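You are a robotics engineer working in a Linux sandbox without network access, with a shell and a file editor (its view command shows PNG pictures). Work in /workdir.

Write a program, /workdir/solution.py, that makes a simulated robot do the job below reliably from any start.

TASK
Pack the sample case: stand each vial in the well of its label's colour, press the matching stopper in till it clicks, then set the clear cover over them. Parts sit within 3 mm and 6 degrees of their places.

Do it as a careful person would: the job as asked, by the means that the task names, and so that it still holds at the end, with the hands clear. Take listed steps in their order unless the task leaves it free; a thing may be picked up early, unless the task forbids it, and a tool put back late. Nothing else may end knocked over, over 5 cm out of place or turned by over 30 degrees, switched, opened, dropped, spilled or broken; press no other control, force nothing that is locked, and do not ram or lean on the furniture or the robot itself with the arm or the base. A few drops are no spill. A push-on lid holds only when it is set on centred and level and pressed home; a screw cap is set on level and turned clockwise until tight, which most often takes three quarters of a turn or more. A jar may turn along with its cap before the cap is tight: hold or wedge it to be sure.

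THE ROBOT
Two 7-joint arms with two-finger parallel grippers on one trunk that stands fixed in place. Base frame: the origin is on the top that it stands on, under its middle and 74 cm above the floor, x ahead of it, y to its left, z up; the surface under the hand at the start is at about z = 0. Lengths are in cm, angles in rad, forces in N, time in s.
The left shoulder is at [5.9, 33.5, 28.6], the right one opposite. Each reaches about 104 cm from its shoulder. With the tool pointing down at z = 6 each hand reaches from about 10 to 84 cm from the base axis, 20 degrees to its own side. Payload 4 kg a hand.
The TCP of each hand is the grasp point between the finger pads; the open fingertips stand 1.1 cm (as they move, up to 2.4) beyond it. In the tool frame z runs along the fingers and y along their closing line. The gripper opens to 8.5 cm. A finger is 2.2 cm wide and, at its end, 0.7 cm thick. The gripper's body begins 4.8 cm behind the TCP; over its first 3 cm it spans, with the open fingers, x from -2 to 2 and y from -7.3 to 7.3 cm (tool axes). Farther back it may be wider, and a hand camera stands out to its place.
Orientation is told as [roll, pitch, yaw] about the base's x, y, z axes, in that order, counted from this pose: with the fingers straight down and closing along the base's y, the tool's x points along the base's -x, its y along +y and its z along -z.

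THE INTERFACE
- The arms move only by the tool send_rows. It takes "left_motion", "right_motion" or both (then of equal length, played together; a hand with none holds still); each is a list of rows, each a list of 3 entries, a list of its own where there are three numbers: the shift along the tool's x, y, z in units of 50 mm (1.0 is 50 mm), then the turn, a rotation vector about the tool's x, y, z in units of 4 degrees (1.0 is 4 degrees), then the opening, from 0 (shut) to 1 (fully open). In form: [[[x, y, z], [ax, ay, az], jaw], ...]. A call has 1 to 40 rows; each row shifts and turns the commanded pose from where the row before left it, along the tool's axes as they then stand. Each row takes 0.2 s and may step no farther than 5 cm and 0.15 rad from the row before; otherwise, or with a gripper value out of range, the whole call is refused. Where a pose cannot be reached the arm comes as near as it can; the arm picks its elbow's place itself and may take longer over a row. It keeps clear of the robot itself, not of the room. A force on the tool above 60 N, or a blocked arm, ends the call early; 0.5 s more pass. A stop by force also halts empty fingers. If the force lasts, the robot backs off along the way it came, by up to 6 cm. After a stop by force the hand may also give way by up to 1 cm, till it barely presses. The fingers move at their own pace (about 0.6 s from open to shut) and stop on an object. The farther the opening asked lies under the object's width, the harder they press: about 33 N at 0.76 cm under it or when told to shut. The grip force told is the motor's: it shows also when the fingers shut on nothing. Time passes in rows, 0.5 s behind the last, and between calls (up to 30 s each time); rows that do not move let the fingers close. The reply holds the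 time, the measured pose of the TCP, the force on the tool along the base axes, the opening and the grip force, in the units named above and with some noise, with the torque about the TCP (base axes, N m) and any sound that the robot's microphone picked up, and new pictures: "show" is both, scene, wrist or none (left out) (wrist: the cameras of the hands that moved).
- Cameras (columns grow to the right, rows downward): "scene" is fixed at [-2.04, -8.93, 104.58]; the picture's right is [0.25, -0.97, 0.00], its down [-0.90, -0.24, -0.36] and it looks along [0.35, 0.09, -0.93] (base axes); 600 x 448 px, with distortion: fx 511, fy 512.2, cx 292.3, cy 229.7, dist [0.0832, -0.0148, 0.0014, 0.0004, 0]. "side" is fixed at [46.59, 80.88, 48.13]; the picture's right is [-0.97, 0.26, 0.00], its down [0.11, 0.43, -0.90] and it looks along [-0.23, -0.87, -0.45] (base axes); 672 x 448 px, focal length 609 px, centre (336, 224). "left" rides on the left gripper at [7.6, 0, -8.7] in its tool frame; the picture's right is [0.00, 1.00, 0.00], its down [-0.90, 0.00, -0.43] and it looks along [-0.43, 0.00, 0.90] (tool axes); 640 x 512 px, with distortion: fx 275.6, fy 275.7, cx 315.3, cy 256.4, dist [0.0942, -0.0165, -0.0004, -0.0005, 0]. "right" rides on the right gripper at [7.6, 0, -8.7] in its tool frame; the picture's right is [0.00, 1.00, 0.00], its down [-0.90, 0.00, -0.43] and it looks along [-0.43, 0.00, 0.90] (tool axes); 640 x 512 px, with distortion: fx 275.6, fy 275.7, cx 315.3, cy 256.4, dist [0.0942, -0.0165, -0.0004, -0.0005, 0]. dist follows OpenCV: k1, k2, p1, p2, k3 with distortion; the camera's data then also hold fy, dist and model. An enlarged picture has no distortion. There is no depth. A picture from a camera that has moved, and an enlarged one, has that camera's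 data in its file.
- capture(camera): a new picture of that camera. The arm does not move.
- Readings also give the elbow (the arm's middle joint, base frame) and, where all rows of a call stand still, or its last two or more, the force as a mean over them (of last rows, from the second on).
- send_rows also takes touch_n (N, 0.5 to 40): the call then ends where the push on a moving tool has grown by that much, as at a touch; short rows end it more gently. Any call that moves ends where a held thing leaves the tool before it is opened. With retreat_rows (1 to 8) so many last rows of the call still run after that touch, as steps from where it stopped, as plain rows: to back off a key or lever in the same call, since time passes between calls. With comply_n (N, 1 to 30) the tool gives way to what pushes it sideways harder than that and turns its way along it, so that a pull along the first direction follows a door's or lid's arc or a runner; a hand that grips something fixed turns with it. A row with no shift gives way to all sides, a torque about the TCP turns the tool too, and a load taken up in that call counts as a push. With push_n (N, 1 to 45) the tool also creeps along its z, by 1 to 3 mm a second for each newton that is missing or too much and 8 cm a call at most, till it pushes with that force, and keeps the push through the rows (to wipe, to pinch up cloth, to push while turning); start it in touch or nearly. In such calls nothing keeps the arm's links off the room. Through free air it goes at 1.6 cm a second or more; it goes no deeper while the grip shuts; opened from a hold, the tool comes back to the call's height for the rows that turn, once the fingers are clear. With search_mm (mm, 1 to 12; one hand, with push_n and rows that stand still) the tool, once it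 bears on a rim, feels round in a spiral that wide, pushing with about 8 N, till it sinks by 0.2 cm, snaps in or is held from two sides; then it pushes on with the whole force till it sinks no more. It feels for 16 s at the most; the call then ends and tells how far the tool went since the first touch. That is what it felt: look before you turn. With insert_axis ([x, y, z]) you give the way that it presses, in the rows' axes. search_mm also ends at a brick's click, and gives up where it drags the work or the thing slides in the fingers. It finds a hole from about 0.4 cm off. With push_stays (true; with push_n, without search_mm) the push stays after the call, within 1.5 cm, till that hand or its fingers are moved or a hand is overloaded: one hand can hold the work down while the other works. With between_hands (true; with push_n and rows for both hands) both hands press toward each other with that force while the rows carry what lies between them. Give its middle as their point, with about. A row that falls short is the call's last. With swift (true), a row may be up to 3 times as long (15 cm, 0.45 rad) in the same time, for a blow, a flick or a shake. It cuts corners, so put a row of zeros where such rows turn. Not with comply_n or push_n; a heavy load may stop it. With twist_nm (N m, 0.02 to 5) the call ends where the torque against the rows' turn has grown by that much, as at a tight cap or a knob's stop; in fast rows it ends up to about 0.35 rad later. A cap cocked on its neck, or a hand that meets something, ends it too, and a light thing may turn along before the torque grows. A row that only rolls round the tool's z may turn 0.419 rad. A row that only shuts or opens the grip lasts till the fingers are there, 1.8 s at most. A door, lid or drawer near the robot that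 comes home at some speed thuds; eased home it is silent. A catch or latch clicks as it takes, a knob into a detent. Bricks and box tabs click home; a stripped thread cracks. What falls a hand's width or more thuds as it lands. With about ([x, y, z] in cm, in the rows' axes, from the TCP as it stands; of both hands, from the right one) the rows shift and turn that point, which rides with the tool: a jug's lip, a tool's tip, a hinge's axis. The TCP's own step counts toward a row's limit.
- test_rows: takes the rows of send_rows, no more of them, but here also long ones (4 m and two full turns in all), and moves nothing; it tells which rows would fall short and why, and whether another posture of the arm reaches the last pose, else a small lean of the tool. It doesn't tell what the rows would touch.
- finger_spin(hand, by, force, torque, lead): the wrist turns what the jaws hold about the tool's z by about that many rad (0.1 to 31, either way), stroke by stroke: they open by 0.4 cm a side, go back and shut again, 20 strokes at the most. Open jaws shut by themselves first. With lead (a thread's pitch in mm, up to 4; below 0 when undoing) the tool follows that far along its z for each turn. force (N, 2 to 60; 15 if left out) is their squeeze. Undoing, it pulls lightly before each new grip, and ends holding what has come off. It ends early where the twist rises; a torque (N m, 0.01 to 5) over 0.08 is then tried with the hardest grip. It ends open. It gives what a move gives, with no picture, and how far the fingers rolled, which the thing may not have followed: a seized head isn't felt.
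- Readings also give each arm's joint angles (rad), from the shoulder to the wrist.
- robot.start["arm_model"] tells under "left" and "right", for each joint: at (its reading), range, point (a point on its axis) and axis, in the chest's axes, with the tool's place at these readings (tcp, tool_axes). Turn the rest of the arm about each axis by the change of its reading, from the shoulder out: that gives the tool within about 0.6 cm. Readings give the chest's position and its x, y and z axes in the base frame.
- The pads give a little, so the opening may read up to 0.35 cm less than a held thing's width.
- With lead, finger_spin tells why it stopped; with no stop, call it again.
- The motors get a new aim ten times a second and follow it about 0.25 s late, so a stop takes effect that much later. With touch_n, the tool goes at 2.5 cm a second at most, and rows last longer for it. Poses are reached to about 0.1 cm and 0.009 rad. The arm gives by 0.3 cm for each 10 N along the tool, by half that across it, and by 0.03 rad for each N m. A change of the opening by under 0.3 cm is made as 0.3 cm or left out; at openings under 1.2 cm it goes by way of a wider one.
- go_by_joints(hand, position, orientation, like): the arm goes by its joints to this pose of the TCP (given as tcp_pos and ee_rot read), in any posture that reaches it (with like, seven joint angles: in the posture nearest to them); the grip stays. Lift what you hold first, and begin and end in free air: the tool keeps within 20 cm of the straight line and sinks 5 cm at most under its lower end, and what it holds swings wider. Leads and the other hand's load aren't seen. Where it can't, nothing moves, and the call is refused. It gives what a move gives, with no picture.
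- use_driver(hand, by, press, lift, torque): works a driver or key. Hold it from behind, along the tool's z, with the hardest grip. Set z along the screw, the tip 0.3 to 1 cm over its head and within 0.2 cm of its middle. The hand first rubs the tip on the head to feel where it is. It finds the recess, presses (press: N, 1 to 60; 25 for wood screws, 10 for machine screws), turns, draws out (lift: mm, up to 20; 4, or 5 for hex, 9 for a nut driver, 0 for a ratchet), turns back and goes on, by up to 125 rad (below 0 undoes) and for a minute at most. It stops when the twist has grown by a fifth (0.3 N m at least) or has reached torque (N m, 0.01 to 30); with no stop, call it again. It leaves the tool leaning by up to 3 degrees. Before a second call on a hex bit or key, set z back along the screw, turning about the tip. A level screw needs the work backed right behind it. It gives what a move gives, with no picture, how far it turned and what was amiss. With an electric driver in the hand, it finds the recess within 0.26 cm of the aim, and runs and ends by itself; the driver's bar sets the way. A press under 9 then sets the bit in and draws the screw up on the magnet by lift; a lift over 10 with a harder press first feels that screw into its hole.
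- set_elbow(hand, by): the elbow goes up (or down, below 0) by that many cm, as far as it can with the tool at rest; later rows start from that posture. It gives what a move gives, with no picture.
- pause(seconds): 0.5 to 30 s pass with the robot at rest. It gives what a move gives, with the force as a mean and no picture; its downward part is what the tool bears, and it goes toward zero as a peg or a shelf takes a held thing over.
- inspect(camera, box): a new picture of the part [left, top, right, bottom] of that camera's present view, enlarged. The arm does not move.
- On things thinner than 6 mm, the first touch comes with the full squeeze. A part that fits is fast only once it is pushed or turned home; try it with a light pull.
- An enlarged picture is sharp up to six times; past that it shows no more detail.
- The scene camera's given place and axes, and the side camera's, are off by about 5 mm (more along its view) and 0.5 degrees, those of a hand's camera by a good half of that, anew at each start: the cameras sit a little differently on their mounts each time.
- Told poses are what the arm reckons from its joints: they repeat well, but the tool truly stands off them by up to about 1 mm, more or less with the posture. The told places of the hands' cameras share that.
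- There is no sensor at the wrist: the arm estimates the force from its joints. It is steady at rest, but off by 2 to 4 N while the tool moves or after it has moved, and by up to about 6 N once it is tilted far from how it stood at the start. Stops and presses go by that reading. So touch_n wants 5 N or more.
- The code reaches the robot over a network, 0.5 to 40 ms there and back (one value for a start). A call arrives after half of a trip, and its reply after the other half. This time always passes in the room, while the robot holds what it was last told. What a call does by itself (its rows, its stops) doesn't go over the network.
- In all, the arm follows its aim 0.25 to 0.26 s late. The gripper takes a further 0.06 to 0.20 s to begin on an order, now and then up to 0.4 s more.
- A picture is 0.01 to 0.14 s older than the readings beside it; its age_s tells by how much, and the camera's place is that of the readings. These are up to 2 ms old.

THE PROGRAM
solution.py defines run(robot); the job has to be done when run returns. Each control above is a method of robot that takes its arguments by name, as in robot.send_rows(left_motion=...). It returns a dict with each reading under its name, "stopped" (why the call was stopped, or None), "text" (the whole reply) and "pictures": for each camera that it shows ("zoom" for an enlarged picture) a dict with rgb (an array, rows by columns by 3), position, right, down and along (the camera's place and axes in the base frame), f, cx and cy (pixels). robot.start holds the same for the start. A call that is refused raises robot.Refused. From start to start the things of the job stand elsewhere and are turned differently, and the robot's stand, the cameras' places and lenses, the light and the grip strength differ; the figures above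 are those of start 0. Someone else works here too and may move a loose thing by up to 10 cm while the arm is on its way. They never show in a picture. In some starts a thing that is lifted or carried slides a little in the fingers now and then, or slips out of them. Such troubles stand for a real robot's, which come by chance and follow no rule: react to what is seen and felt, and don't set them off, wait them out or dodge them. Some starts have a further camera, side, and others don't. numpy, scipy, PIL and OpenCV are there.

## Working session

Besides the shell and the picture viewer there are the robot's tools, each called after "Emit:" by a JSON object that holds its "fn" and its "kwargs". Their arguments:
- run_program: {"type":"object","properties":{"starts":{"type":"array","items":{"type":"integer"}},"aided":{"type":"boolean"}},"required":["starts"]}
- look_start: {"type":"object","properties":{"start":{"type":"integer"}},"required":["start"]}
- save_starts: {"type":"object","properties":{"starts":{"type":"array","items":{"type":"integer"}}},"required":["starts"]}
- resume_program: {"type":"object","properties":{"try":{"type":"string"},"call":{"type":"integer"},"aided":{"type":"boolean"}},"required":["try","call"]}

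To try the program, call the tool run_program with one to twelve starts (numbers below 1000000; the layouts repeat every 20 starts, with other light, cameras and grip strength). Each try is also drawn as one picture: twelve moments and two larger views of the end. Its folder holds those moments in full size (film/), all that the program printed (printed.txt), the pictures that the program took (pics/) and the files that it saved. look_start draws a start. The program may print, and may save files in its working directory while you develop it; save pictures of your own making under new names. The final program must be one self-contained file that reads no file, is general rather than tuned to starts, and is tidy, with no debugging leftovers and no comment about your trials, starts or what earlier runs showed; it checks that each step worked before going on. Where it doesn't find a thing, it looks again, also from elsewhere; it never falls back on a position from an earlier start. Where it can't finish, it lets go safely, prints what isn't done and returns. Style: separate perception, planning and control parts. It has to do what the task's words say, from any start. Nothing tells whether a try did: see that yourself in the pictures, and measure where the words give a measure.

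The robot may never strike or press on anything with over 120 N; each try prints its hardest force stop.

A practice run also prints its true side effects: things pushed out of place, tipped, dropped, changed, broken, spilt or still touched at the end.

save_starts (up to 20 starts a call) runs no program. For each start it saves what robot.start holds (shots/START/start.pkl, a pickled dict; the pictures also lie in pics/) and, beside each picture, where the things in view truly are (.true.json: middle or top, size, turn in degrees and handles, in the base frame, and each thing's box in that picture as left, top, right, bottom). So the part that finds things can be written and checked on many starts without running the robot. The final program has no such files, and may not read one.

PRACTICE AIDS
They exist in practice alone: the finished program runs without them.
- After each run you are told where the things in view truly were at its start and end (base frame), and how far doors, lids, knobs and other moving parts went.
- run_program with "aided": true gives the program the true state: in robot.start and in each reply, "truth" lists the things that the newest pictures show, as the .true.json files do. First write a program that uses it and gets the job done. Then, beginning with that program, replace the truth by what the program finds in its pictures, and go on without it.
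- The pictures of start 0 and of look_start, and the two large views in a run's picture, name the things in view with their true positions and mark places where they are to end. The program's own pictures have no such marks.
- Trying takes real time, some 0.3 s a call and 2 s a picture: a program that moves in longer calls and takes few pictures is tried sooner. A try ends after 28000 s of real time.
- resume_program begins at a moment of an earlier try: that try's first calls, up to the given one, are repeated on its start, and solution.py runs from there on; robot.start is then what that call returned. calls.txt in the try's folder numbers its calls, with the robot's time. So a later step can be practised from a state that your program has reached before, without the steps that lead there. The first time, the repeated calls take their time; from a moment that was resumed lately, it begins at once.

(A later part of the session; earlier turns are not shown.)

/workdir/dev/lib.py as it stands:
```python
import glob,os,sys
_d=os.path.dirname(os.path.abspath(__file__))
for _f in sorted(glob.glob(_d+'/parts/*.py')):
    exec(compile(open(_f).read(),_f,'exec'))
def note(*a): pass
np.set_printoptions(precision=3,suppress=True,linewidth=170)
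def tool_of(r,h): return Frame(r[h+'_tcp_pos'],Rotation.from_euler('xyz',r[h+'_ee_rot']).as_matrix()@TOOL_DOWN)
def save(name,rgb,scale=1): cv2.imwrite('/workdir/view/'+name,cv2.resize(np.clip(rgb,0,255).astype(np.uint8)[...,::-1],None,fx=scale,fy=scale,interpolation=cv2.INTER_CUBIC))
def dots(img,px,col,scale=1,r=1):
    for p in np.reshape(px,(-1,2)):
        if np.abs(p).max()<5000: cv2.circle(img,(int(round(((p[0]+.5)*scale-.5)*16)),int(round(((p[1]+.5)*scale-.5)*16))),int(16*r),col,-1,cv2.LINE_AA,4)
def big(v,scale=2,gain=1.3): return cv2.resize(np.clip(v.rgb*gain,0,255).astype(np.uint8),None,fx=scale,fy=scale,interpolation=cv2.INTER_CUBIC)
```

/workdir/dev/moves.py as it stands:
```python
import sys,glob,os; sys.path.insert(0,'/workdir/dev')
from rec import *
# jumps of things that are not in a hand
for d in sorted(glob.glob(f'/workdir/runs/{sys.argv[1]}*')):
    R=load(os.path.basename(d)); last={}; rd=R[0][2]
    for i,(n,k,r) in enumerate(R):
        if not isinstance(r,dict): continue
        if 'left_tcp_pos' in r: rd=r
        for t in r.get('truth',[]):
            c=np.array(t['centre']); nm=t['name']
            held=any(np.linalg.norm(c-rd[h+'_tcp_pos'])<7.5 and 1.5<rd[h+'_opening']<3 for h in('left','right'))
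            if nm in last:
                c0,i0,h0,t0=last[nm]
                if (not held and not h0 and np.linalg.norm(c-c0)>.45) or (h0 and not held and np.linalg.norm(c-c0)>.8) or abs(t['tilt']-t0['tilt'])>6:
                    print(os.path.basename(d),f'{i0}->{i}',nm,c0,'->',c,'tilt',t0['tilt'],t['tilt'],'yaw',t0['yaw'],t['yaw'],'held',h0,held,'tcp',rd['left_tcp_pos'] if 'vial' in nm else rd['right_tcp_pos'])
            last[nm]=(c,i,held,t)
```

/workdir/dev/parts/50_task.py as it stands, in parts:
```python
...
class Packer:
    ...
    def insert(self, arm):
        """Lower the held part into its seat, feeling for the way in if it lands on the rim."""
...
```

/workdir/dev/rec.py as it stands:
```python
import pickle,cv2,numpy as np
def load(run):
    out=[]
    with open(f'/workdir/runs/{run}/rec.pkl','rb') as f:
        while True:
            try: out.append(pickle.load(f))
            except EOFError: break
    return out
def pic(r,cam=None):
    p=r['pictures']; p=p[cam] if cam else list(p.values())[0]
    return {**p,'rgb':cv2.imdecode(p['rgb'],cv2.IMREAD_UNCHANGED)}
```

Emit:
{"fn": "run_program", "kwargs": {"starts": [2,9,5,6,7,8,10,11,13,14,16,17], "aided": true}}

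```text
start 2: the program ran to its end; ended at 639 s after 406 calls; force stops 0; side effects: none; picture: runs/009_start2/film.png
truly, at the start (base frame, cm): sample case middle [31.2, -4.1, 1.6], turned -61.0 degrees; black vial middle [45.0, 25.7, 3.2], turned -126.0 degrees; yellow vial middle [39.0, 25.2, 3.2], turned -27.0 degrees; green vial middle [37.2, 13.6, 3.2], turned -68.0 degrees; red vial middle [33.7, 32.1, 3.2], turned -100.0 degrees; purple vial middle [37.8, 18.8, 3.2], turned -41.0 degrees; orange vial middle [48.6, 21.2, 3.2], turned 102.0 degrees; white vial middle [47.7, 31.0, 3.2], turned 39.0 degrees; blue vial middle [32.8, 14.9, 3.2], turned -96.0 degrees; case cover middle [42.5, -32.5, 5.0], turned -90.0 degrees; black stopper middle [28.7, -37.2, 1.4], turned 77.0 degrees; yellow stopper middle [34.9, -43.8, 1.4], turned 178.0 degrees; green stopper middle [33.5, -21.0, 1.4], turned 11.0 degrees; red stopper middle [32.7, -29.7, 1.4], turned -90.0 degrees; purple stopper middle [17.3, -23.5, 1.0], turned 26.0 degrees; orange stopper middle [9.2, -40.7, 1.0], turned -111.0 degrees
truly, at the end (base frame, cm): sample case middle [31.2, -4.1, 1.6], turned -61.0 degrees; black vial middle [30.0, 3.1, 4.0], turned 123.0 degrees; yellow vial middle [32.1, -1.0, 4.0], turned -156.0 degrees; green vial middle [34.4, -5.0, 4.0], turned -89.0 degrees; red vial middle [36.6, -9.0, 4.0], turned -40.0 degrees; purple vial middle [25.9, 0.8, 4.0], turned -111.0 degrees; orange vial middle [28.2, -3.2, 4.0], turned 122.0 degrees; white vial middle [30.4, -7.2, 4.0], turned -31.0 degrees; blue vial middle [32.6, -11.2, 4.0], turned -36.0 degrees; case cover middle [42.5, -32.5, 5.0], turned -90.0 degrees; black stopper middle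 [30.0, 3.1, 6.9], turned -54.0 degrees; yellow stopper middle [34.9, -43.9, 1.4], turned -162.0 degrees; green stopper middle [34.4, -5.0, 6.9], turned 121.0 degrees; red stopper middle [36.6, -9.0, 6.9], turned 29.0 degrees; purple stopper middle [25.9, 0.8, 6.9], turned 97.0 degrees; orange stopper middle [28.2, -3.2, 6.9], turned -101.0 degrees
[222] Setback: the stopper in the hand has no place to go.
[406] Not done: yellow stopper, clear cover.
real 719 calls 406

start 9: the program ran to its end; ended at 509 s after 351 calls; force stops 0; side effects: none; picture: runs/009_start9/film.png
truly, at the start (base frame, cm): sample case middle [32.3, -17.0, 1.6], turned 179.0 degrees; black vial middle [44.6, 7.4, 3.2], turned 68.0 degrees; yellow vial middle [37.9, 17.0, 3.2], turned -113.0 degrees; green vial middle [31.7, 3.2, 3.2], turned 179.0 degrees; red vial middle [29.8, 11.0, 3.2], turned -152.0 degrees; purple vial middle [27.3, -1.4, 3.2], turned 33.0 degrees; orange vial middle [45.5, 15.4, 3.2], turned 7.0 degrees; white vial middle [45.7, 20.0, 3.2], turned -9.0 degrees; blue vial middle [35.9, 12.6, 3.2], turned -2.0 degrees; case cover middle [40.9, -48.2, 5.0], turned -89.0 degrees; black stopper middle [6.9, -54.4, 1.0], turned -61.0 degrees; yellow stopper middle [32.3, -57.0, 1.4], turned -73.0 degrees; green stopper middle [30.3, -36.6, 1.4], turned -177.0 degrees; red stopper middle [31.1, -45.5, 1.4], turned -89.0 degrees; purple stopper middle [23.6, -57.7, 1.4], turned 69.0 degrees; orange stopper middle [3.2, -43.3, 1.0], turned -23.0 degrees
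truly, at the end (base frame, cm): sample case middle [32.3, -17.0, 1.6], turned 179.0 degrees; black vial middle [39.2, -19.4, 4.0], turned -81.0 degrees; yellow vial middle [34.6, -19.3, 4.0], turned -153.0 degrees; green vial middle [29.9, -19.2, 4.0], turned -83.0 degrees; red vial middle [25.4, -19.1, 4.0], turned -43.0 degrees; purple vial middle [39.3, -14.8, 4.0], turned -127.0 degrees; orange vial middle [34.7, -14.8, 4.0], turned -83.0 degrees; white vial middle [30.0, -14.6, 4.0], turned 21.0 degrees; blue vial middle [25.5, -14.5, 4.0], turned -62.0 degrees; case cover middle [32.3, -17.0, 5.8], turned -1.0 degrees; black stopper middle [39.2, -19.4, 6.9], turned -151.0 degrees; yellow stopper middle [34.6, -19.3, 6.9], turned -24.0 degrees; green stopper middle [29.9, -19.2, 6.9], turned -88.0 degrees; red stopper middle [25.4, -19.1, 6.9], turned -60.0 degrees; purple stopper middle [39.3, -14.8, 6.9], turned 78.0 degrees; orange stopper middle [34.7, -14.8, 6.9], turned 125.0 degrees
[305] Setback: the orange stopper is not where it was.
[351] Done: the case is packed and covered.
real 599 calls 351

start 5: the program ran to its end; ended at 957 s after 555 calls; force stops 0; side effects: none; picture: runs/009_start5/film.png
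truly, at the start (base frame, cm): sample case middle [34.1, -1.6, 1.6], turned -176.0 degrees; black vial middle [41.0, 24.0, 3.2], turned 123.0 degrees; yellow vial middle [27.5, 28.6, 3.2], turned -88.0 degrees; green vial middle [37.6, 35.1, 3.2], turned 2.0 degrees; red vial middle [29.9, 36.6, 3.2], turned -173.0 degrees; purple vial middle [30.7, 17.2, 3.2], turned -5.0 degrees; orange vial middle [36.4, 26.8, 3.2], turned -73.0 degrees; white vial middle [41.6, 16.2, 3.2], turned -141.0 degrees; blue vial middle [42.2, 32.0, 3.2], turned -25.0 degrees; case cover middle [39.6, -32.1, 5.0], turned -85.0 degrees; black stopper middle [25.3, -38.6, 1.4], turned -99.0 degrees; yellow stopper middle [30.5, -41.3, 1.4], turned -85.0 degrees; green stopper middle [29.2, -24.5, 1.4], turned -85.0 degrees; red stopper middle [29.6, -30.1, 1.4], turned -85.0 degrees; purple stopper middle [11.7, -20.7, 1.0], turned -121.0 degrees; orange stopper middle [23.5, -45.2, 1.4], turned 31.0 degrees
truly, at the end (base frame, cm): sample case middle [34.2, -1.5, 1.6], turned -176.0 degrees; black vial middle [41.3, -3.3, 4.0], turned 53.0 degrees; yellow vial middle [34.1, 20.8, 1.6], turned 38.0 degrees; green vial middle [32.1, -4.0, 4.0], turned -18.0 degrees; red vial middle [27.5, -4.4, 4.0], turned -165.0 degrees; purple vial middle [40.9, 1.3, 4.0], turned -165.0 degrees; orange vial middle [36.4, 1.0, 4.0], turned -132.0 degrees; white vial middle [31.7, 0.5, 4.0], turned 154.0 degrees; blue vial middle [27.2, 0.2, 4.0], turned 15.0 degrees; case cover middle [39.6, -32.1, 5.0], turned -85.0 degrees; black stopper middle [41.3, -3.3, 6.9], turned 71.0 degrees; yellow stopper middle [30.5, -41.3, 1.4], turned -85.0 degrees; green stopper middle [32.1, -4.0, 6.9], turned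 -55.0 degrees; red stopper middle [27.5, -4.4, 6.9], turned -56.0 degrees; purple stopper middle [16.8, -17.6, 1.0], turned -2.0 degrees; orange stopper middle [36.4, 1.0, 6.9], turned 141.0 degrees
[117] Setback: the left arm was stopped on its way.
[300] Setback: the white stopper is not where it was.
[372] Setback: the left arm was stopped on its way.
[409] Setback: the fingers missed the purple stopper.
[448] Setback: the fingers missed the purple stopper.
[467] Setback: the fingers missed the purple stopper.
[486] Setback: the fingers missed the purple stopper.
[523] Setback: the fingers missed the purple stopper.
[542] Setback: the fingers missed the purple stopper.
[555] Not done: yellow vial, yellow stopper, purple stopper, clear cover.
real 935 calls 555

start 6: the program ran to its end; ended at 513 s after 340 calls; force stops 0; side effects: none; picture: runs/009_start6/film.png
truly, at the start (base frame, cm): sample case middle [32.3, -2.9, 1.6], turned 14.0 degrees; black vial middle [46.3, 11.7, 3.2], turned 94.0 degrees; yellow vial middle [34.9, 11.8, 3.2], turned 94.0 degrees; green vial middle [44.1, 20.9, 3.2], turned -6.0 degrees; red vial middle [35.2, 18.7, 3.2], turned -174.0 degrees; purple vial middle [31.3, 18.2, 3.2], turned -6.0 degrees; orange vial middle [46.1, 16.1, 3.2], turned 107.0 degrees; white vial middle [39.7, 21.0, 3.2], turned -32.0 degrees; blue vial middle [33.9, 33.6, 3.2], turned 171.0 degrees; case cover middle [47.2, -35.8, 5.0], turned 87.0 degrees; black stopper middle [27.9, -45.8, 1.4], turned -112.0 degrees; yellow stopper middle [35.1, -42.3, 1.4], turned -91.0 degrees; green stopper middle [35.7, -22.7, 1.4], turned 70.0 degrees; red stopper middle [35.2, -29.2, 1.4], turned 104.0 degrees; purple stopper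 middle [16.5, -18.6, 1.0], turned 99.0 degrees; orange stopper middle [18.9, -27.3, 1.0], turned 52.0 degrees
truly, at the end (base frame, cm): sample case middle [32.3, -2.8, 1.6], turned 14.0 degrees; black vial middle [25.1, -2.3, 4.0], turned 64.0 degrees; yellow vial middle [29.5, -1.1, 4.0], turned 134.0 degrees; green vial middle [34.0, 0.0, 4.0], turned -116.0 degrees; red vial middle [38.4, 1.1, 4.0], turned 66.0 degrees; purple vial middle [26.2, -6.8, 4.0], turned 114.0 degrees; orange vial middle [30.6, -5.7, 4.0], turned 157.0 degrees; white vial middle [35.0, -4.4, 4.0], turned -62.0 degrees; blue vial middle [39.6, -3.4, 4.0], turned 21.0 degrees; case cover middle [32.3, -2.8, 5.8], turned -166.0 degrees; black stopper middle [25.1, -2.3, 6.9], turned -143.0 degrees; yellow stopper middle [29.5, -1.1, 6.9], turned -112.0 degrees; green stopper middle [34.0, 0.0, 6.9], turned 100.0 degrees; red stopper middle [38.4, 1.1, 6.9], turned -34.0 degrees; purple stopper middle [26.2, -6.8, 6.9], turned -80.0 degrees; orange stopper middle [30.6, -5.7, 6.9], turned 43.0 degrees
[340] Done: the case is packed and covered.
real 588 calls 340

start 7: the program ran to its end; ended at 762 s after 471 calls; force stops 0; side effects: none; picture: runs/009_start7/film.png
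truly, at the start (base frame, cm): sample case middle [38.7, 2.9, 1.6], turned -28.0 degrees; black vial middle [43.9, 23.4, 3.2], turned 133.0 degrees; yellow vial middle [45.5, 33.3, 3.2], turned -53.0 degrees; green vial middle [39.2, 33.1, 3.2], turned -105.0 degrees; red vial middle [33.2, 39.9, 3.2], turned 99.0 degrees; purple vial middle [31.0, 44.8, 3.2], turned -54.0 degrees; orange vial middle [33.8, 32.2, 3.2], turned -42.0 degrees; white vial middle [33.1, 27.1, 3.2], turned 172.0 degrees; blue vial middle [38.0, 25.5, 3.2], turned 99.0 degrees; case cover middle [42.5, -22.5, 5.0], turned -90.0 degrees; black stopper middle [25.6, -10.6, 1.4], turned 176.0 degrees; yellow stopper middle [33.8, -31.8, 1.4], turned -128.0 degrees; green stopper middle [51.5, -16.3, 1.0], turned 168.0 degrees; red stopper middle [34.4, -21.1, 1.4], turned 115.0 degrees; purple stopper middle [17.7, -13.5, 1.0], turned -151.0 degrees; orange stopper middle [16.0, -19.8, 1.0], turned -90.0 degrees
truly, at the end (base frame, cm): sample case middle [38.7, 2.9, 1.6], turned -28.0 degrees; black vial middle [33.8, 8.2, 4.0], turned 153.0 degrees; yellow vial middle [37.8, 6.0, 4.0], turned -103.0 degrees; green vial middle [41.9, 3.8, 4.0], turned -165.0 degrees; red vial middle [45.9, 1.6, 4.0], turned -52.0 degrees; purple vial middle [31.6, 4.1, 4.0], turned -13.0 degrees; orange vial middle [39.1, 23.7, 1.6], turned 31.0 degrees; white vial middle [39.7, -0.2, 4.0], turned 152.0 degrees; blue vial middle [43.8, -2.4, 4.0], turned -22.0 degrees; case cover middle [42.5, -22.5, 5.0], turned -90.0 degrees; black stopper middle [33.8, 8.2, 6.9], turned 147.0 degrees; yellow stopper middle [37.8, 6.0, 6.9], turned -127.0 degrees; green stopper middle [41.9, 3.8, 6.9], turned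 -164.0 degrees; red stopper middle [34.4, -21.1, 1.4], turned 116.0 degrees; purple stopper middle [31.6, 4.1, 6.9], turned -130.0 degrees; orange stopper middle [16.0, -19.8, 1.0], turned -90.0 degrees
[100] Setback: the left arm was stopped on its way.
[307] Setback: the stopper in the hand has no place to go.
[471] Not done: orange vial, red stopper, orange stopper, clear cover.
real 814 calls 471

start 8: the program ran to its end; ended at 641 s after 443 calls; force stops 0; side effects: none; picture: runs/009_start8/film.png
truly, at the start (base frame, cm): sample case middle [40.4, -1.2, 1.6], turned -18.0 degrees; black vial middle [50.9, 33.9, 3.2], turned 93.0 degrees; yellow vial middle [32.1, 20.9, 3.2], turned -61.0 degrees; green vial middle [38.3, 21.8, 3.2], turned 76.0 degrees; red vial middle [48.5, 30.1, 3.2], turned -95.0 degrees; purple vial middle [46.8, 15.8, 3.2], turned 75.0 degrees; orange vial middle [44.1, 30.4, 3.2], turned 121.0 degrees; white vial middle [43.9, 22.4, 3.2], turned 77.0 degrees; blue vial middle [38.6, 36.7, 3.2], turned 100.0 degrees; case cover middle [42.5, -32.5, 5.0], turned -90.0 degrees; black stopper middle [27.9, -47.1, 1.0], turned -82.0 degrees; yellow stopper middle [32.7, -42.2, 1.4], turned 22.0 degrees; green stopper middle [32.7, -24.1, 1.4], turned -90.0 degrees; red stopper middle [32.7, -29.7, 1.4], turned -90.0 degrees; purple stopper middle [25.7, -18.0, 1.0], turned -4.0 degrees; orange stopper middle [19.2, -38.8, 1.0], turned -177.0 degrees
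truly, at the end (base frame, cm): sample case middle [40.4, -1.2, 1.6], turned -18.0 degrees; black vial middle [34.6, 3.2, 4.0], turned -7.0 degrees; yellow vial middle [39.0, 1.7, 4.0], turned -60.0 degrees; green vial middle [43.3, 0.3, 4.0], turned 46.0 degrees; red vial middle [47.7, -1.1, 4.0], turned 97.0 degrees; purple vial middle [31.2, 7.9, 1.2], turned 84.0 degrees; orange vial middle [37.5, -2.7, 4.0], turned -179.0 degrees; white vial middle [41.9, -4.1, 4.0], turned 86.0 degrees; blue vial middle [46.3, -5.5, 4.0], turned -51.0 degrees; case cover middle [42.5, -32.5, 5.0], turned -90.0 degrees; black stopper middle [34.6, 3.2, 6.9], turned -132.0 degrees; yellow stopper middle [39.0, 1.7, 6.9], turned -27.0 degrees; green stopper middle [43.3, 0.3, 6.9], turned -70.0 degrees; red stopper middle [47.7, -1.1, 6.9], turned 80.0 degrees; purple stopper middle [25.7, -18.0, 1.0], turned -4.0 degrees; orange stopper middle [37.5, -2.7, 6.9], turned -177.0 degrees
[57] Setback: the left arm was stopped on its way.
[443] Not done: purple vial, purple stopper, clear cover.
real 737 calls 443

start 10: the program ran to its end; ended at 717 s after 453 calls; force stops 0; side effects: none; picture: runs/009_start10/film.png
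truly, at the start (base frame, cm): sample case middle [38.9, -8.0, 1.6], turned 169.0 degrees; black vial middle [44.3, 9.6, 3.2], turned -42.0 degrees; yellow vial middle [39.9, 10.0, 3.2], turned -86.0 degrees; green vial middle [34.5, 11.2, 3.2], turned -118.0 degrees; red vial middle [50.6, 23.6, 3.2], turned -86.0 degrees; purple vial middle [42.1, 15.1, 3.2], turned 166.0 degrees; orange vial middle [36.9, 25.6, 3.2], turned 35.0 degrees; white vial middle [34.2, 20.1, 3.2], turned -7.0 degrees; blue vial middle [50.5, 14.7, 3.2], turned -101.0 degrees; case cover middle [45.7, -36.0, 5.0], turned -90.0 degrees; black stopper middle [14.9, -44.9, 1.0], turned -123.0 degrees; yellow stopper middle [35.5, -45.4, 1.4], turned -160.0 degrees; green stopper middle [35.8, -27.7, 1.4], turned -90.0 degrees; red stopper middle [34.9, -33.7, 1.4], turned -145.0 degrees; purple stopper middle [20.6, -23.6, 1.0], turned -102.0 degrees; orange stopper middle [14.6, -32.4, 1.0], turned -31.0 degrees
truly, at the end (base frame, cm): sample case middle [38.9, -8.0, 1.6], turned 170.0 degrees; black vial middle [45.3, -11.5, 4.0], turned -172.0 degrees; yellow vial middle [40.8, -10.6, 4.0], turned -106.0 degrees; green vial middle [36.3, -9.8, 4.0], turned -37.0 degrees; red vial middle [31.7, -8.9, 4.0], turned -66.0 degrees; purple vial middle [46.1, -7.0, 4.0], turned 97.0 degrees; orange vial middle [41.6, -6.2, 4.0], turned -55.0 degrees; white vial middle [37.1, -5.3, 4.0], turned -87.0 degrees; blue vial middle [32.6, -4.4, 4.0], turned -132.0 degrees; case cover middle [45.7, -36.0, 5.0], turned -90.0 degrees; black stopper middle [45.3, -11.5, 6.9], turned 128.0 degrees; yellow stopper middle [40.8, -10.6, 6.9], turned -101.0 degrees; green stopper middle [36.3, -9.8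, 6.9], turned -39.0 degrees; red stopper middle [31.7, -8.9, 6.9], turned -115.0 degrees; purple stopper middle [46.1, -7.0, 6.9], turned 167.0 degrees; orange stopper middle [41.6, -6.2, 6.9], turned -91.0 degrees
[295] Setback: the left arm fell short.
[453] Not done: purple stopper, clear cover.
real 809 calls 453

start 11: the program ran to its end; ended at 497 s after 349 calls; force stops 0; side effects: none; picture: runs/009_start11/film.png
truly, at the start (base frame, cm): sample case middle [37.2, -5.2, 1.6], turned -33.0 degrees; black vial middle [41.2, 15.9, 3.2], turned 11.0 degrees; yellow vial middle [35.3, 27.8, 3.2], turned -94.0 degrees; green vial middle [35.7, 13.8, 3.2], turned -76.0 degrees; red vial middle [34.7, 19.2, 3.2], turned 98.0 degrees; purple vial middle [31.2, 12.8, 3.2], turned 1.0 degrees; orange vial middle [45.8, 19.5, 3.2], turned 101.0 degrees; white vial middle [45.9, 32.3, 3.2], turned 77.0 degrees; blue vial middle [46.0, 26.0, 3.2], turned 172.0 degrees; case cover middle [43.0, -30.6, 5.0], turned -91.0 degrees; black stopper middle [26.9, -27.7, 1.4], turned -125.0 degrees; yellow stopper middle [33.5, -42.4, 1.4], turned -53.0 degrees; green stopper middle [33.4, -21.9, 1.4], turned -91.0 degrees; red stopper middle [33.2, -27.5, 1.4], turned -91.0 degrees; purple stopper middle [15.4, -28.0, 1.0], turned 45.0 degrees; orange stopper middle [16.8, -40.6, 1.0], turned 92.0 degrees
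truly, at the end (base frame, cm): sample case middle [37.2, -5.2, 1.6], turned -33.0 degrees; black vial middle [32.7, 0.5, 4.0], turned -8.0 degrees; yellow vial middle [36.6, -2.0, 4.0], turned 177.0 degrees; green vial middle [40.4, -4.5, 4.0], turned 164.0 degrees; red vial middle [44.3, -7.0, 4.0], turned -12.0 degrees; purple vial middle [30.2, -3.5, 4.0], turned 41.0 degrees; orange vial middle [34.1, -5.9, 4.0], turned 161.0 degrees; white vial middle [37.9, -8.5, 4.0], turned 17.0 degrees; blue vial middle [41.8, -10.9, 4.0], turned 72.0 degrees; case cover middle [37.3, -5.3, 5.8], turned -33.0 degrees; black stopper middle [32.7, 0.5, 6.9], turned 126.0 degrees; yellow stopper middle [36.6, -2.0, 6.9], turned -105.0 degrees; green stopper middle [40.4, -4.5, 6.9], turned -72.0 degrees; red stopper middle [44.3, -7.0, 6.9], turned 69.0 degrees; purple stopper middle [30.2, -3.5, 6.9], turned 75.0 degrees; orange stopper middle [34.1, -5.9, 6.9], turned -169.0 degrees
[349] Done: the case is packed and covered.
real 612 calls 349

start 13: the program ran to its end; ended at 511 s after 353 calls; force stops 0; side effects: none; picture: runs/009_start13/film.png
truly, at the start (base frame, cm): sample case middle [37.8, -1.1, 1.6], turned -18.0 degrees; black vial middle [37.1, 26.2, 3.2], turned 41.0 degrees; yellow vial middle [33.5, 23.9, 3.2], turned 18.0 degrees; green vial middle [43.9, 37.3, 3.2], turned 110.0 degrees; red vial middle [35.2, 32.8, 3.2], turned 9.0 degrees; purple vial middle [39.6, 40.4, 3.2], turned -126.0 degrees; orange vial middle [47.4, 34.0, 3.2], turned 158.0 degrees; white vial middle [44.5, 18.7, 3.2], turned 84.0 degrees; blue vial middle [35.4, 38.1, 3.2], turned -10.0 degrees; case cover middle [44.6, -28.6, 5.0],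 turned -93.0 degrees; black stopper middle [12.8, -22.2, 1.0], turned -158.0 degrees; yellow stopper middle [34.4, -36.5, 1.4], turned -93.0 degrees; green stopper middle [35.3, -19.7, 1.4], turned -93.0 degrees; red stopper middle [35.0, -25.3, 1.4], turned -93.0 degrees; purple stopper middle [20.8, -16.4, 1.0], turned -1.0 degrees; orange stopper middle [20.0, -21.9, 1.0], turned -46.0 degrees
truly, at the end (base frame, cm): sample case middle [37.8, -1.1, 1.6], turned -17.0 degrees; black vial middle [31.9, 3.1, 4.0], turned 2.0 degrees; yellow vial middle [36.4, 1.9, 4.0], turned -12.0 degrees; green vial middle [40.7, 0.5, 4.0], turned 51.0 degrees; red vial middle [45.2, -0.9, 4.0], turned -131.0 degrees; purple vial middle [30.6, -1.2, 4.0], turned -66.0 degrees; orange vial middle [35.0, -2.6, 4.0], turned 129.0 degrees; white vial middle [39.4, -3.9, 4.0], turned 54.0 degrees; blue vial middle [43.8, -5.3, 4.0], turned -137.0 degrees; case cover middle [37.9, -1.0, 5.8], turned -18.0 degrees; black stopper middle [31.9, 3.1, 6.9], turned 131.0 degrees; yellow stopper middle [36.4, 1.9, 6.9], turned -124.0 degrees; green stopper middle [40.7, 0.5, 6.9], turned -73.0 degrees; red stopper middle [45.2, -0.9, 6.9], turned 87.0 degrees; purple stopper middle [30.6, -1.2, 6.9], turned 10.0 degrees; orange stopper middle [35.0, -2.6, 6.9], turned 14.0 degrees
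[213] Setback: the white stopper is not where it was.
[353] Done: the case is packed and covered.
real 626 calls 353

start 14: the program ran to its end; ended at 555 s after 409 calls; force stops 0; side effects: none; picture: runs/009_start14/film.png
truly, at the start (base frame, cm): sample case middle [29.2, -3.6, 1.6], turned -35.0 degrees; black vial middle [37.4, 30.0, 3.2], turned 179.0 degrees; yellow vial middle [43.8, 12.1, 3.2], turned 8.0 degrees; green vial middle [35.4, 14.9, 3.2], turned -107.0 degrees; red vial middle [35.1, 34.9, 3.2], turned 14.0 degrees; purple vial middle [48.4, 18.5, 3.2], turned -146.0 degrees; orange vial middle [47.4, 29.3, 3.2], turned -146.0 degrees; white vial middle [37.4, 25.7, 3.2], turned -136.0 degrees; blue vial middle [41.8, 34.7, 3.2], turned -113.0 degrees; case cover middle [46.9, -31.5, 5.0], turned -72.0 degrees; black stopper middle [21.5, -37.3, 1.0], turned -172.0 degrees; yellow stopper middle [40.1, -42.4, 1.4], turned -72.0 degrees; green stopper middle [37.2, -36.3, 1.4], turned 13.0 degrees; red stopper middle [33.2, -20.0, 1.0], turned 29.0 degrees; purple stopper middle [26.4, -45.2, 1.0], turned 18.0 degrees; orange stopper middle [12.8, -40.4, 1.0], turned 171.0 degrees
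truly, at the end (base frame, cm): sample case middle [29.3, -3.6, 1.6], turned -35.0 degrees; black vial middle [24.9, 2.3, 4.0], turned 78.0 degrees; yellow vial middle [28.8, -0.4, 4.0], turned 18.0 degrees; green vial middle [32.5, -3.0, 4.0], turned -136.0 degrees; red vial middle [36.3, -5.6, 4.0], turned -102.0 degrees; purple vial middle [22.3, -1.5, 4.0], turned -93.0 degrees; orange vial middle [26.1, -4.2, 4.0], turned -115.0 degrees; white vial middle [29.9, -6.9, 4.0], turned -166.0 degrees; blue vial middle [33.7, -9.4, 4.0], turned 47.0 degrees; case cover middle [29.2, -3.5, 5.8], turned -35.0 degrees; black stopper middle [24.9, 2.3, 6.9], turned -132.0 degrees; yellow stopper middle [28.8, -0.4, 6.9], turned -3.0 degrees; green stopper middle [32.5, -3.0, 6.9], turned 65.0 degrees; red stopper middle [36.3, -5.6, 6.9], turned 159.0 degrees; purple stopper middle [22.3, -1.5, 6.9], turned -32.0 degrees; orange stopper middle [26.1, -4.2, 6.9], turned -159.0 degrees
[310] Setback: the white stopper is not where it was.
[384] Setback: the right arm was stopped on its way.
[409] Done: the case is packed and covered.
real 711 calls 409

start 16: the program ran to its end; ended at 668 s after 414 calls; force stops 0; side effects: none; picture: runs/009_start16/film.png
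truly, at the start (base frame, cm): sample case middle [23.7, 6.3, 1.6], turned 172.0 degrees; black vial middle [35.9, 32.7, 3.2], turned 3.0 degrees; yellow vial middle [43.3, 29.7, 3.2], turned -123.0 degrees; green vial middle [43.6, 24.2, 3.2], turned -134.0 degrees; red vial middle [27.9, 38.6, 3.2], turned 50.0 degrees; purple vial middle [42.9, 42.8, 3.2], turned -23.0 degrees; orange vial middle [43.1, 38.5, 3.2], turned -10.0 degrees; white vial middle [32.4, 21.1, 3.2], turned -141.0 degrees; blue vial middle [33.5, 27.3, 3.2], turned 135.0 degrees; case cover middle [40.7, -24.8, 5.0], turned -83.0 degrees; black stopper middle [24.4, -35.1, 1.4], turned 129.0 degrees; yellow stopper middle [30.4, -23.8, 1.4], turned -160.0 degrees; green stopper middle [30.0, -16.2, 1.4], turned -4.0 degrees; red stopper middle [36.9, -10.5, 1.0], turned -170.0 degrees; purple stopper middle [11.7, -26.2, 1.0], turned 98.0 degrees; orange stopper middle [13.5, -16.1, 1.0], turned -57.0 degrees
truly, at the end (base frame, cm): sample case middle [23.7, 6.4, 1.6], turned 172.0 degrees; black vial middle [30.3, 3.2, 4.0], turned 153.0 degrees; yellow vial middle [25.7, 3.8, 4.0], turned 177.0 degrees; green vial middle [21.2, 4.4, 4.0], turned -114.0 degrees; red vial middle [16.6, 5.0, 4.0], turned -30.0 degrees; purple vial middle [30.9, 7.6, 4.0], turned 176.0 degrees; orange vial middle [26.4, 8.3, 4.0], turned -100.0 degrees; white vial middle [21.8, 9.0, 4.0], turned 149.0 degrees; blue vial middle [17.2, 9.6, 4.0], turned 106.0 degrees; case cover middle [40.7, -24.8, 5.0], turned -83.0 degrees; black stopper middle [30.3, 3.2, 6.9], turned -30.0 degrees; yellow stopper middle [25.7, 3.8, 6.9], turned -21.0 degrees; green stopper middle [21.2, 4.4, 6.9], turned 45.0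 degrees; red stopper middle [16.6, 5.0, 6.9], turned 120.0 degrees; purple stopper middle [30.9, 7.6, 6.9], turned -83.0 degrees; orange stopper middle [26.4, 8.3, 6.9], turned -27.0 degrees
[322] Setback: the stopper in the hand has no place to go.
[414] Not done: white stopper, clear cover.
real 733 calls 414

start 17: the program ran to its end; ended at 760 s after 463 calls; force stops 0; side effects: none; picture: runs/009_start17/film.png
truly, at the start (base frame, cm): sample case middle [34.6, -4.1, 1.6], turned -40.0 degrees; black vial middle [42.0, 28.7, 3.2], turned 130.0 degrees; yellow vial middle [49.9, 29.8, 3.2], turned -137.0 degrees; green vial middle [50.3, 23.4, 3.2], turned -123.0 degrees; red vial middle [36.7, 21.7, 3.2], turned 40.0 degrees; purple vial middle [47.9, 12.9, 3.2], turned -49.0 degrees; orange vial middle [39.1, 15.7, 3.2], turned -113.0 degrees; white vial middle [50.4, 34.5, 3.2], turned -31.0 degrees; blue vial middle [37.8, 34.2, 3.2], turned -108.0 degrees; case cover middle [46.2, -38.2, 5.0], turned -94.0 degrees; black stopper middle [12.5, -42.2, 1.0], turned -24.0 degrees; yellow stopper middle [35.8, -45.9, 1.4], turned -94.0 degrees; green stopper middle [36.2, -28.4, 1.4], turned 50.0 degrees; red stopper middle [36.6, -34.7, 1.4], turned -94.0 degrees; purple stopper middle [17.3, -19.3, 1.0], turned 0.0 degrees; orange stopper middle [15.0, -28.7, 1.0], turned -71.0 degrees
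truly, at the end (base frame, cm): sample case middle [34.6, -4.1, 1.6], turned -40.0 degrees; black vial middle [30.8, 2.0, 4.0], turned 133.0 degrees; yellow vial middle [34.3, -0.9, 4.0], turned 91.0 degrees; green vial middle [37.8, -3.8, 4.0], turned 127.0 degrees; red vial middle [41.4, -6.8, 4.0], turned -74.0 degrees; purple vial middle [27.8, -1.5, 4.0], turned -69.0 degrees; orange vial middle [31.4, -4.5, 4.0], turned -112.0 degrees; white vial middle [34.9, -7.3, 4.0], turned -14.0 degrees; blue vial middle [38.4, -10.3, 4.0], turned -20.0 degrees; case cover middle [46.2, -38.2, 5.0], turned -94.0 degrees; black stopper middle [30.9, 2.0, 7.5], turned -61.0 degrees; yellow stopper middle [34.3, -0.9, 6.9], turned -125.0 degrees; green stopper middle [37.8, -3.8, 6.9], turned 91.0 degrees; red stopper middle [41.4, -6.8, 6.9], turned 26.0 degrees; purple stopper middle [27.8, -1.5, 6.9], turned 11.0 degrees; orange stopper middle [31.4, -4.5, 6.9], turned -101.0 degrees
[305] Setback: the right arm was stopped on its way.
[326] Setback: the black stopper slipped out of the hand.
[463] Not done: black stopper, clear cover.
real 812 calls 463
```

```bash
cd /workdir
python3 dev/stats.py 009 12 | cut -c1-190
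```

```text
009_start10 pushes {20: 8, 25: 5} min seated 0.67 case 0.79 locate 0.72 elbow 25
     [295] Setback: the left arm fell short.
     [453] Not done: purple stopper, clear cover.
009_start11 pushes {20: 8, 25: 5} min seated 0.64 case 0.57 locate 0.74 elbow 6
009_start13 pushes {20: 8, 25: 2} min seated 0.71 case 0.68 locate 0.79 elbow 10
     [131] blue vial grip -0.2,-0.,0.1,0.04 0.22 | -0.16,0.,-0.33,0. 0.72
     [213] Setback: the white stopper is not where it was.
009_start14 pushes {20: 8, 25: 3} min seated 0.63 case 0.65 locate 0.71 elbow 10
     [96] black vial grip 0.05,-0.05,-0.28,-0. 0.72
     [113] blue vial touch [0.   0.06 1.74] [0.5, -0.3, -1.4]
     [310] Setback: the white stopper is not where it was.
     [384] clear cover stopped: stopped in row 4 (right hand): the held thing left the tool; the commanded pose is now the measured one
     [384] Setback: the right arm was stopped on its way.
     [403] clear cover grip -0.14,0.02,0.35,0.01 0.93
009_start16 pushes {20: 7, 25: 5} min seated 0.63 case 0.77 locate 0.67 elbow 19
     [322] Setback: the stopper in the hand has no place to go.
     [414] Not done: white stopper, clear cover.
009_start17 pushes {20: 7} min seated 0.49 case 0.79 locate 0.56 elbow 26
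     [305] black stopper stopped: stopped in row 15 (right hand): the held thing left the tool; the commanded pose is now the measured one
     [305] black stopper heard: thud
     [305] Setback: the right arm was stopped on its way.
     [324] black stopper grip -0.05,0.03,0.02,0.01 0.38 | -0.08,0.04,0.07,0.01 0.38
     [325] black stopper touch [-0.    0.04  1.12] [-0.9, 1.2, 0.
     [326] black stopper stopped: stopped in row 5 (right hand): the held thing left the tool; the commanded pose is now the measured one
     [326] black stopper search [-0.19 -0.17  2.23] [-0.3, -0.1, 
     [326] Setback: the black stopper slipped out of the hand.
     [463] Not done: black stopper, clear cover.
009_start2 pushes {20: 7, 25: 5} min seated 0.55 case 0.77 locate 0.64 elbow 13
     [222] Setback: the stopper in the hand has no place to go.
     [406] Not done: yellow stopper, clear cover.
009_start5 pushes {20: 6, 25: 4} min seated 0.51 case 0.75 locate 0.38 elbow 18
     [117] yellow vial stopped: stopped in row 9 (left hand): the held thing left the tool; the commanded pose is now the measured one
     [117] yellow vial heard: thud
     [117] Setback: the left arm was stopped on its way.
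     [155] orange vial touch [-0.02  0.05  1.84] [0.4, 0.0, 1.2
     [300] Setback: the white stopper is not where it was.
     [372] purple stopper stopped: stopped in row 5 (left hand): the held thing left the tool; the commanded pose is now the measured one
     [372] Setback: the left arm was stopped on its way.
     [409] Setback: the fingers missed the purple stopper.
     [448] Setback: the fingers missed the purple stopper.
     [467] Setback: the fingers missed the purple stopper.
     [486] Setback: the fingers missed the purple stopper.
     [523] Setback: the fingers missed the purple stopper.
009_start6 pushes {20: 8, 25: 2} min seated 0.53 case 0.55 locate 0.7 elbow 11
009_start7 pushes {20: 6, 25: 1} min seated 0.54 case 0.72 locate 0.64 elbow 17
     [100] orange vial stopped: stopped in row 9 (left hand): the held thing left the tool; the commanded pose is now the measured one
     [100] Setback: the left arm was stopped on its way.
     [307] Setback: the stopper in the hand has no place to go.
     [471] Not done: orange vial, red stopper, orange stopper, clear cover.
009_start8 pushes {20: 7, 25: 4} min seated 0.59 case 0.69 locate 0.61 elbow 18
     [57] purple vial stopped: stopped in row 9 (left hand): the held thing left the tool; the commanded pose is now the measured one
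     [57] purple vial heard: thud
     [57] Setback: the left arm was stopped on its way.
     [443] Not done: purple vial, purple stopper, clear cover.
009_start9 pushes {20: 8, 25: 4} min seated 0.72 case 0.7 locate 0.61 elbow 6
     [305] Setback: the orange stopper is not where it was.
```

```bash
cd /workdir; python3 dev/moves.py 009 | cut -c4-200 | head -60
```

```text
_start14 383->384 case cover [ 47.  -31.4   5. ] -> [ 47.8 -31.3   5. ] tilt 0 0 yaw -72.0 -68.0 held True False tcp [46.88, -31.34, 18.95]
_start17 304->305 black stopper [ 12.5 -42.2   1. ] -> [ 29.5 -33.3   1.7] tilt 0 53 yaw -24.0 -32.0 held True False tcp [33.01, -28.55, 13.85]
_start17 305->306 black stopper [ 29.5 -33.3   1.7] -> [ 28.8 -33.8   1.7] tilt 53 90 yaw -32.0 -58.0 held False False tcp [32.99, -28.52, 13.86]
_start17 324->325 black stopper [30.5  1.8  9.1] -> [30.3  2.   7.8] tilt 89 75 yaw -109.0 -97.0 held True True tcp [30.91, 2.1, 10.37]
_start17 325->326 black stopper [30.3  2.   7.8] -> [30.1  1.9  7.6] tilt 75 65 yaw -97.0 -87.0 held True False tcp [30.72, 1.89, 11.48]
_start17 326->327 black stopper [30.1  1.9  7.6] -> [30.9  2.   7.5] tilt 65 59 yaw -87.0 -62.0 held False False tcp [30.68, 1.84, 11.43]
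_start5 116->117 yellow vial [27.5 28.6  3.2] -> [34.4 21.1  1.6] tilt 0 90 yaw -88.0 -136.0 held True False tcp [34.24, 20.29, 15.54]
_start5 371->372 purple stopper [ 11.6 -20.7   1. ] -> [ 17.1 -17.5   1. ] tilt 0 180 yaw -120.0 -2.0 held True False tcp [41.85, -42.02, 28.09]
_start7 99->100 orange vial [33.7 32.2  3.2] -> [39.  23.8  1.7] tilt 1 88 yaw -42.0 23.0 held True False tcp [37.49, 22.81, 15.74]
_start8 56->57 purple vial [46.9 15.8  3.2] -> [31.3 11.4  1.6] tilt 0 92 yaw 75.0 -91.0 held True False tcp [42.28, 8.07, 15.72]
_start8 57->58 purple vial [31.3 11.4  1.6] -> [31.2  7.9  1.2] tilt 92 90 yaw -91.0 80.0 held False False tcp [42.28, 8.07, 15.68]
_start9 303->304 orange stopper [  3.2 -43.3   1. ] -> [ -1.6 -48.7   1. ] tilt 0 0 yaw -23.0 -24.0 held False False tcp [3.94, -44.07, 5.64]
```

```bash
cd /workdir; for a in "2 214 240" "7 300 312" "16 315 326" "10 283 300"; do set -- $a; echo == $1; awk -F'[][]' -v a=$2 -v b=$3 '$2>=a && $2<=b' runs/009_start$1/log.txt | cut -c1-170; done; for s in 2 7 16; do grep "found stopper" runs/009_start$s/log.txt | cut -c1-100; echo; done
```

```text
== 2
[214]   case [31.21 -3.91  0.  ] -1.0671 0.87
[214]   seated (0.8, array([-0.05,  0.14, -0.01]))
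[214] yellow stopper 310.0 0.48
[217]   locate [ 35.01 -43.74   0.37] 0.84 1
[217]   colour [('yellow', 0.0), ('orange', 22.1)]
[219]   locate [ 34.98 -43.77   0.24] 0.7 2
[219]   colour [('black', 6.4), ('yellow', 7.5)]
[220]   grasp right [ 34.98 -43.77   3.64] -2.44 0.0 0.62
[222]   grip 2.55 [-0.03  0.    3.43  0.    2.44] (array([ 0.05, -0.01, -0.12, -0.  ]), 0.52)
[222]   colour [('black', 0.0), ('white', 15.7)]
[222] Setback: the stopper in the hand has no place to go.
[228] black stopper 332.3 0.84
[231]   locate [ 28.83 -37.09   0.41] 0.77 1
[231]   colour [('black', 0.0), ('yellow', 53.8)]
[233]   locate [ 28.8  -37.14   0.3 ] 0.69 2
[233]   colour [('black', 0.0), ('yellow', 55.6)]
[234]   grasp right [ 28.95 -36.88   3.68] -2.09 -0.15 1.24
[236]   grip 2.52 [ 0.24  0.    3.45 -0.15  2.09] (array([-0.04,  0.  , -0.08,  0.01]), 0.71)
[236]   colour [('black', 0.0), ('yellow', 51.0)]
[240]   grip 2.52 [ 0.2   0.    3.37 -0.14  2.09] (array([-0.11,  0.02,  0.04,  0.  ]), 0.74)
[240]   case [31.22 -3.91  0.  ] -1.0661 0.86
== 7
[302]   locate [ 34.2  -21.15   0.31] 0.8 1
[302]   colour [('red', 0.4), ('orange', 21.5)]
[304]   locate [ 34.24 -21.12   0.41] 0.64 2
[304]   colour [('black', 6.6), ('red', 6.9)]
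[305]   grasp right [ 34.24 -21.12   3.81] 3.14 0.0 0.89
[307]   grip 2.56 [-0.    0.    3.42  0.   -3.14] (array([ 0.01,  0.06, -0.03, -0.  ]), 0.49)
[307]   colour [('black', 0.1), ('white', 12.6)]
[307] Setback: the stopper in the hand has no place to go.
== 16
[317]   locate [  4.49 -24.84   0.1 ] 0.84 1
[317]   colour [('white', 0.0), ('black', 19.8)]
[319]   locate [  4.5  -24.9    0.02] 0.76 2
[319]   colour [('black', 0.0), ('white', 22.7)]
[320]   grasp right [  3.92 -23.89   3.47] -1.05 -0.6 1.26
[322]   grip 2.52 [ 0.96  0.    3.51 -0.6   1.04] (array([-0.04,  0.03,  0.04,  0.  ]), 0.57)
[322]   colour [('black', 0.0), ('white', 34.8)]
[322] Setback: the stopper in the hand has no place to go.
== 10
[283]   locate [ 20.57 -23.63  -0.01] 0.76 2
[283]   colour [('purple', 0.0), ('black', 10.9)]
[284]   grasp left [ 20.57 -23.63   3.55] 1.75 0.0 3.0
[286]   grip 2.55 [-0.02  0.    3.64  0.   -1.75] (array([-0.04,  0.02,  0.02,  0.  ]), 0.75)
[286]   colour [('purple', 0.0), ('black', 4.4)]
[290]   grip 2.55 [-0.06  0.02  3.66  0.   -1.75] (array([-0.01, -0.08, -0.01, -0.01]), 0.83)
[290]   case [38.91 -7.96  0.  ] -0.186 0.89
[291]   touch [ 0.07 -0.02  0.1 ] [3.0, -0.9, -0.4]
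[292]   push 20 [46.14 -7.06  9.57] [-0.5, 0.8, 20.8]
[293]    heard: snap
[293]   push 25 [46.16 -7.07  9.47] [-1.4, 1.8, 24.7]
[295] Setback: the left arm fell short.
[296]   elbow left [0.436, 0.826, -0.714, 1.244, 0.536, 1.253, 1.819] [34.1, 20.72, 57.41] [46.08 -6.95 17.03]
[297]      -> left [0.742, 0.719, -0.077, 1.257, 0.054, 1.166, 2.147] [26.79, 14.67, 60.31] [46.07 -6.93 17.01]
[13] found stopper [ 33.6  -20.88   0.27] -0.0 [('green', 0.0), ('red', 30.0)]
[13] found stopper [ 17.45 -23.3    0.08] -0.0 [('purple', 0.0), ('black', 21.4)]
[18] found stopper [ 32.7  -29.54   0.22] -0.0 [('red', 0.2), ('orange', 17.7)]
[21] found stopper [ 35.01 -43.64   0.42] -0.0 [('yellow', 0.0), ('orange', 22.5)]
[21] found stopper [ 28.8  -37.06   0.41] -0.0 [('black', 0.0), ('blue', 23.8)]
[21] found stopper [ 32.79 -35.15   0.46] -0.0 [('blue', 0.0), ('purple', 20.5)]
[21] found stopper [  9.33 -40.67  -0.  ] -0.0 [('orange', 0.1), ('red', 14.1)]
[24] found stopper [  8.76 -23.69   0.2 ] -0.0 [('white', 0.0), ('blue', 29.7)]

[18] found stopper [ 25.37 -10.67   0.35] -0.0 [('black', 0.0), ('red', 30.0)]
[18] found stopper [ 34.27 -21.13   0.3 ] -0.0 [('red', 0.0), ('orange', 17.2)]
[21] found stopper [ 32.57 -25.37   0.38] -0.0 [('blue', 0.0), ('purple', 20.9)]
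[21] found stopper [ 33.67 -31.82   0.38] -0.0 [('yellow', 0.0), ('orange', 23.4)]
[21] found stopper [ 10.33 -23.61  -0.05] -0.0 [('white', 0.0), ('blue', 27.5)]
[21] found stopper [ 17.6  -13.56   0.04] -0.0 [('purple', 0.3), ('black', 18.5)]
[21] found stopper [ 51.31 -16.34  -0.08] -0.0 [('green', 1.0), ('black', 11.3)]
[24] found stopper [ 15.87 -19.87  -0.06] -0.0 [('orange', 0.1), ('red', 13.7)]
[420] found stopper [37.56 24.63  0.62] -0.0 [('orange', 1.7), ('red', 11.1)]
[451] found stopper [40.73 20.97  0.6 ] -0.0 [('black', 0.0), ('red', 30.0)]

[12] found stopper [ 36.95 -10.53  -0.04] -0.0 [('red', 0.1), ('orange', 15.1)]
[12] found stopper [ 30.04 -16.29   0.32] -0.0 [('green', 0.0), ('red', 30.0)]
[18] found stopper [ 30.45 -23.86   0.49] -0.0 [('yellow', 0.0), ('orange', 23.6)]
[18] found stopper [ 31.35 -28.76   0.53] -0.0 [('blue', 0.0), ('purple', 21.1)]
[18] found stopper [ 24.44 -35.15   0.39] -0.0 [('black', 0.0), ('red', 30.0)]
[18] found stopper [ 13.67 -16.17   0.11] -0.0 [('orange', 0.0), ('red', 14.6)]
[18] found stopper [  4.63 -24.82   0.07] -0.0 [('white', 0.0), ('red', 30.0)]
[21] found stopper [ 11.74 -26.27   0.08] -0.0 [('purple', 0.2), ('blue', 26.0)]
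```

```bash
cd /workdir; cat > /tmp/a.py <<'E'
import sys; sys.path.insert(0,'/workdir/dev')
from cal import *
ims=[]
for run,idx in (('009_start2',(217,219,222)),('009_start16',(317,319,322)),('009_start7',(302,304,307))):
    R=load(run); row=[]
    for i in idx:
        im=pic(R[i][2])['rgb']
        if R[i][0]=='capture': im=im[150:400,160:472]
        row.append(cv2.resize(im,(400,320)))
    ims.append(np.hstack(row))
save('a.png',np.vstack(ims))
E
python3 /tmp/a.py
```

```text
(no output)
```

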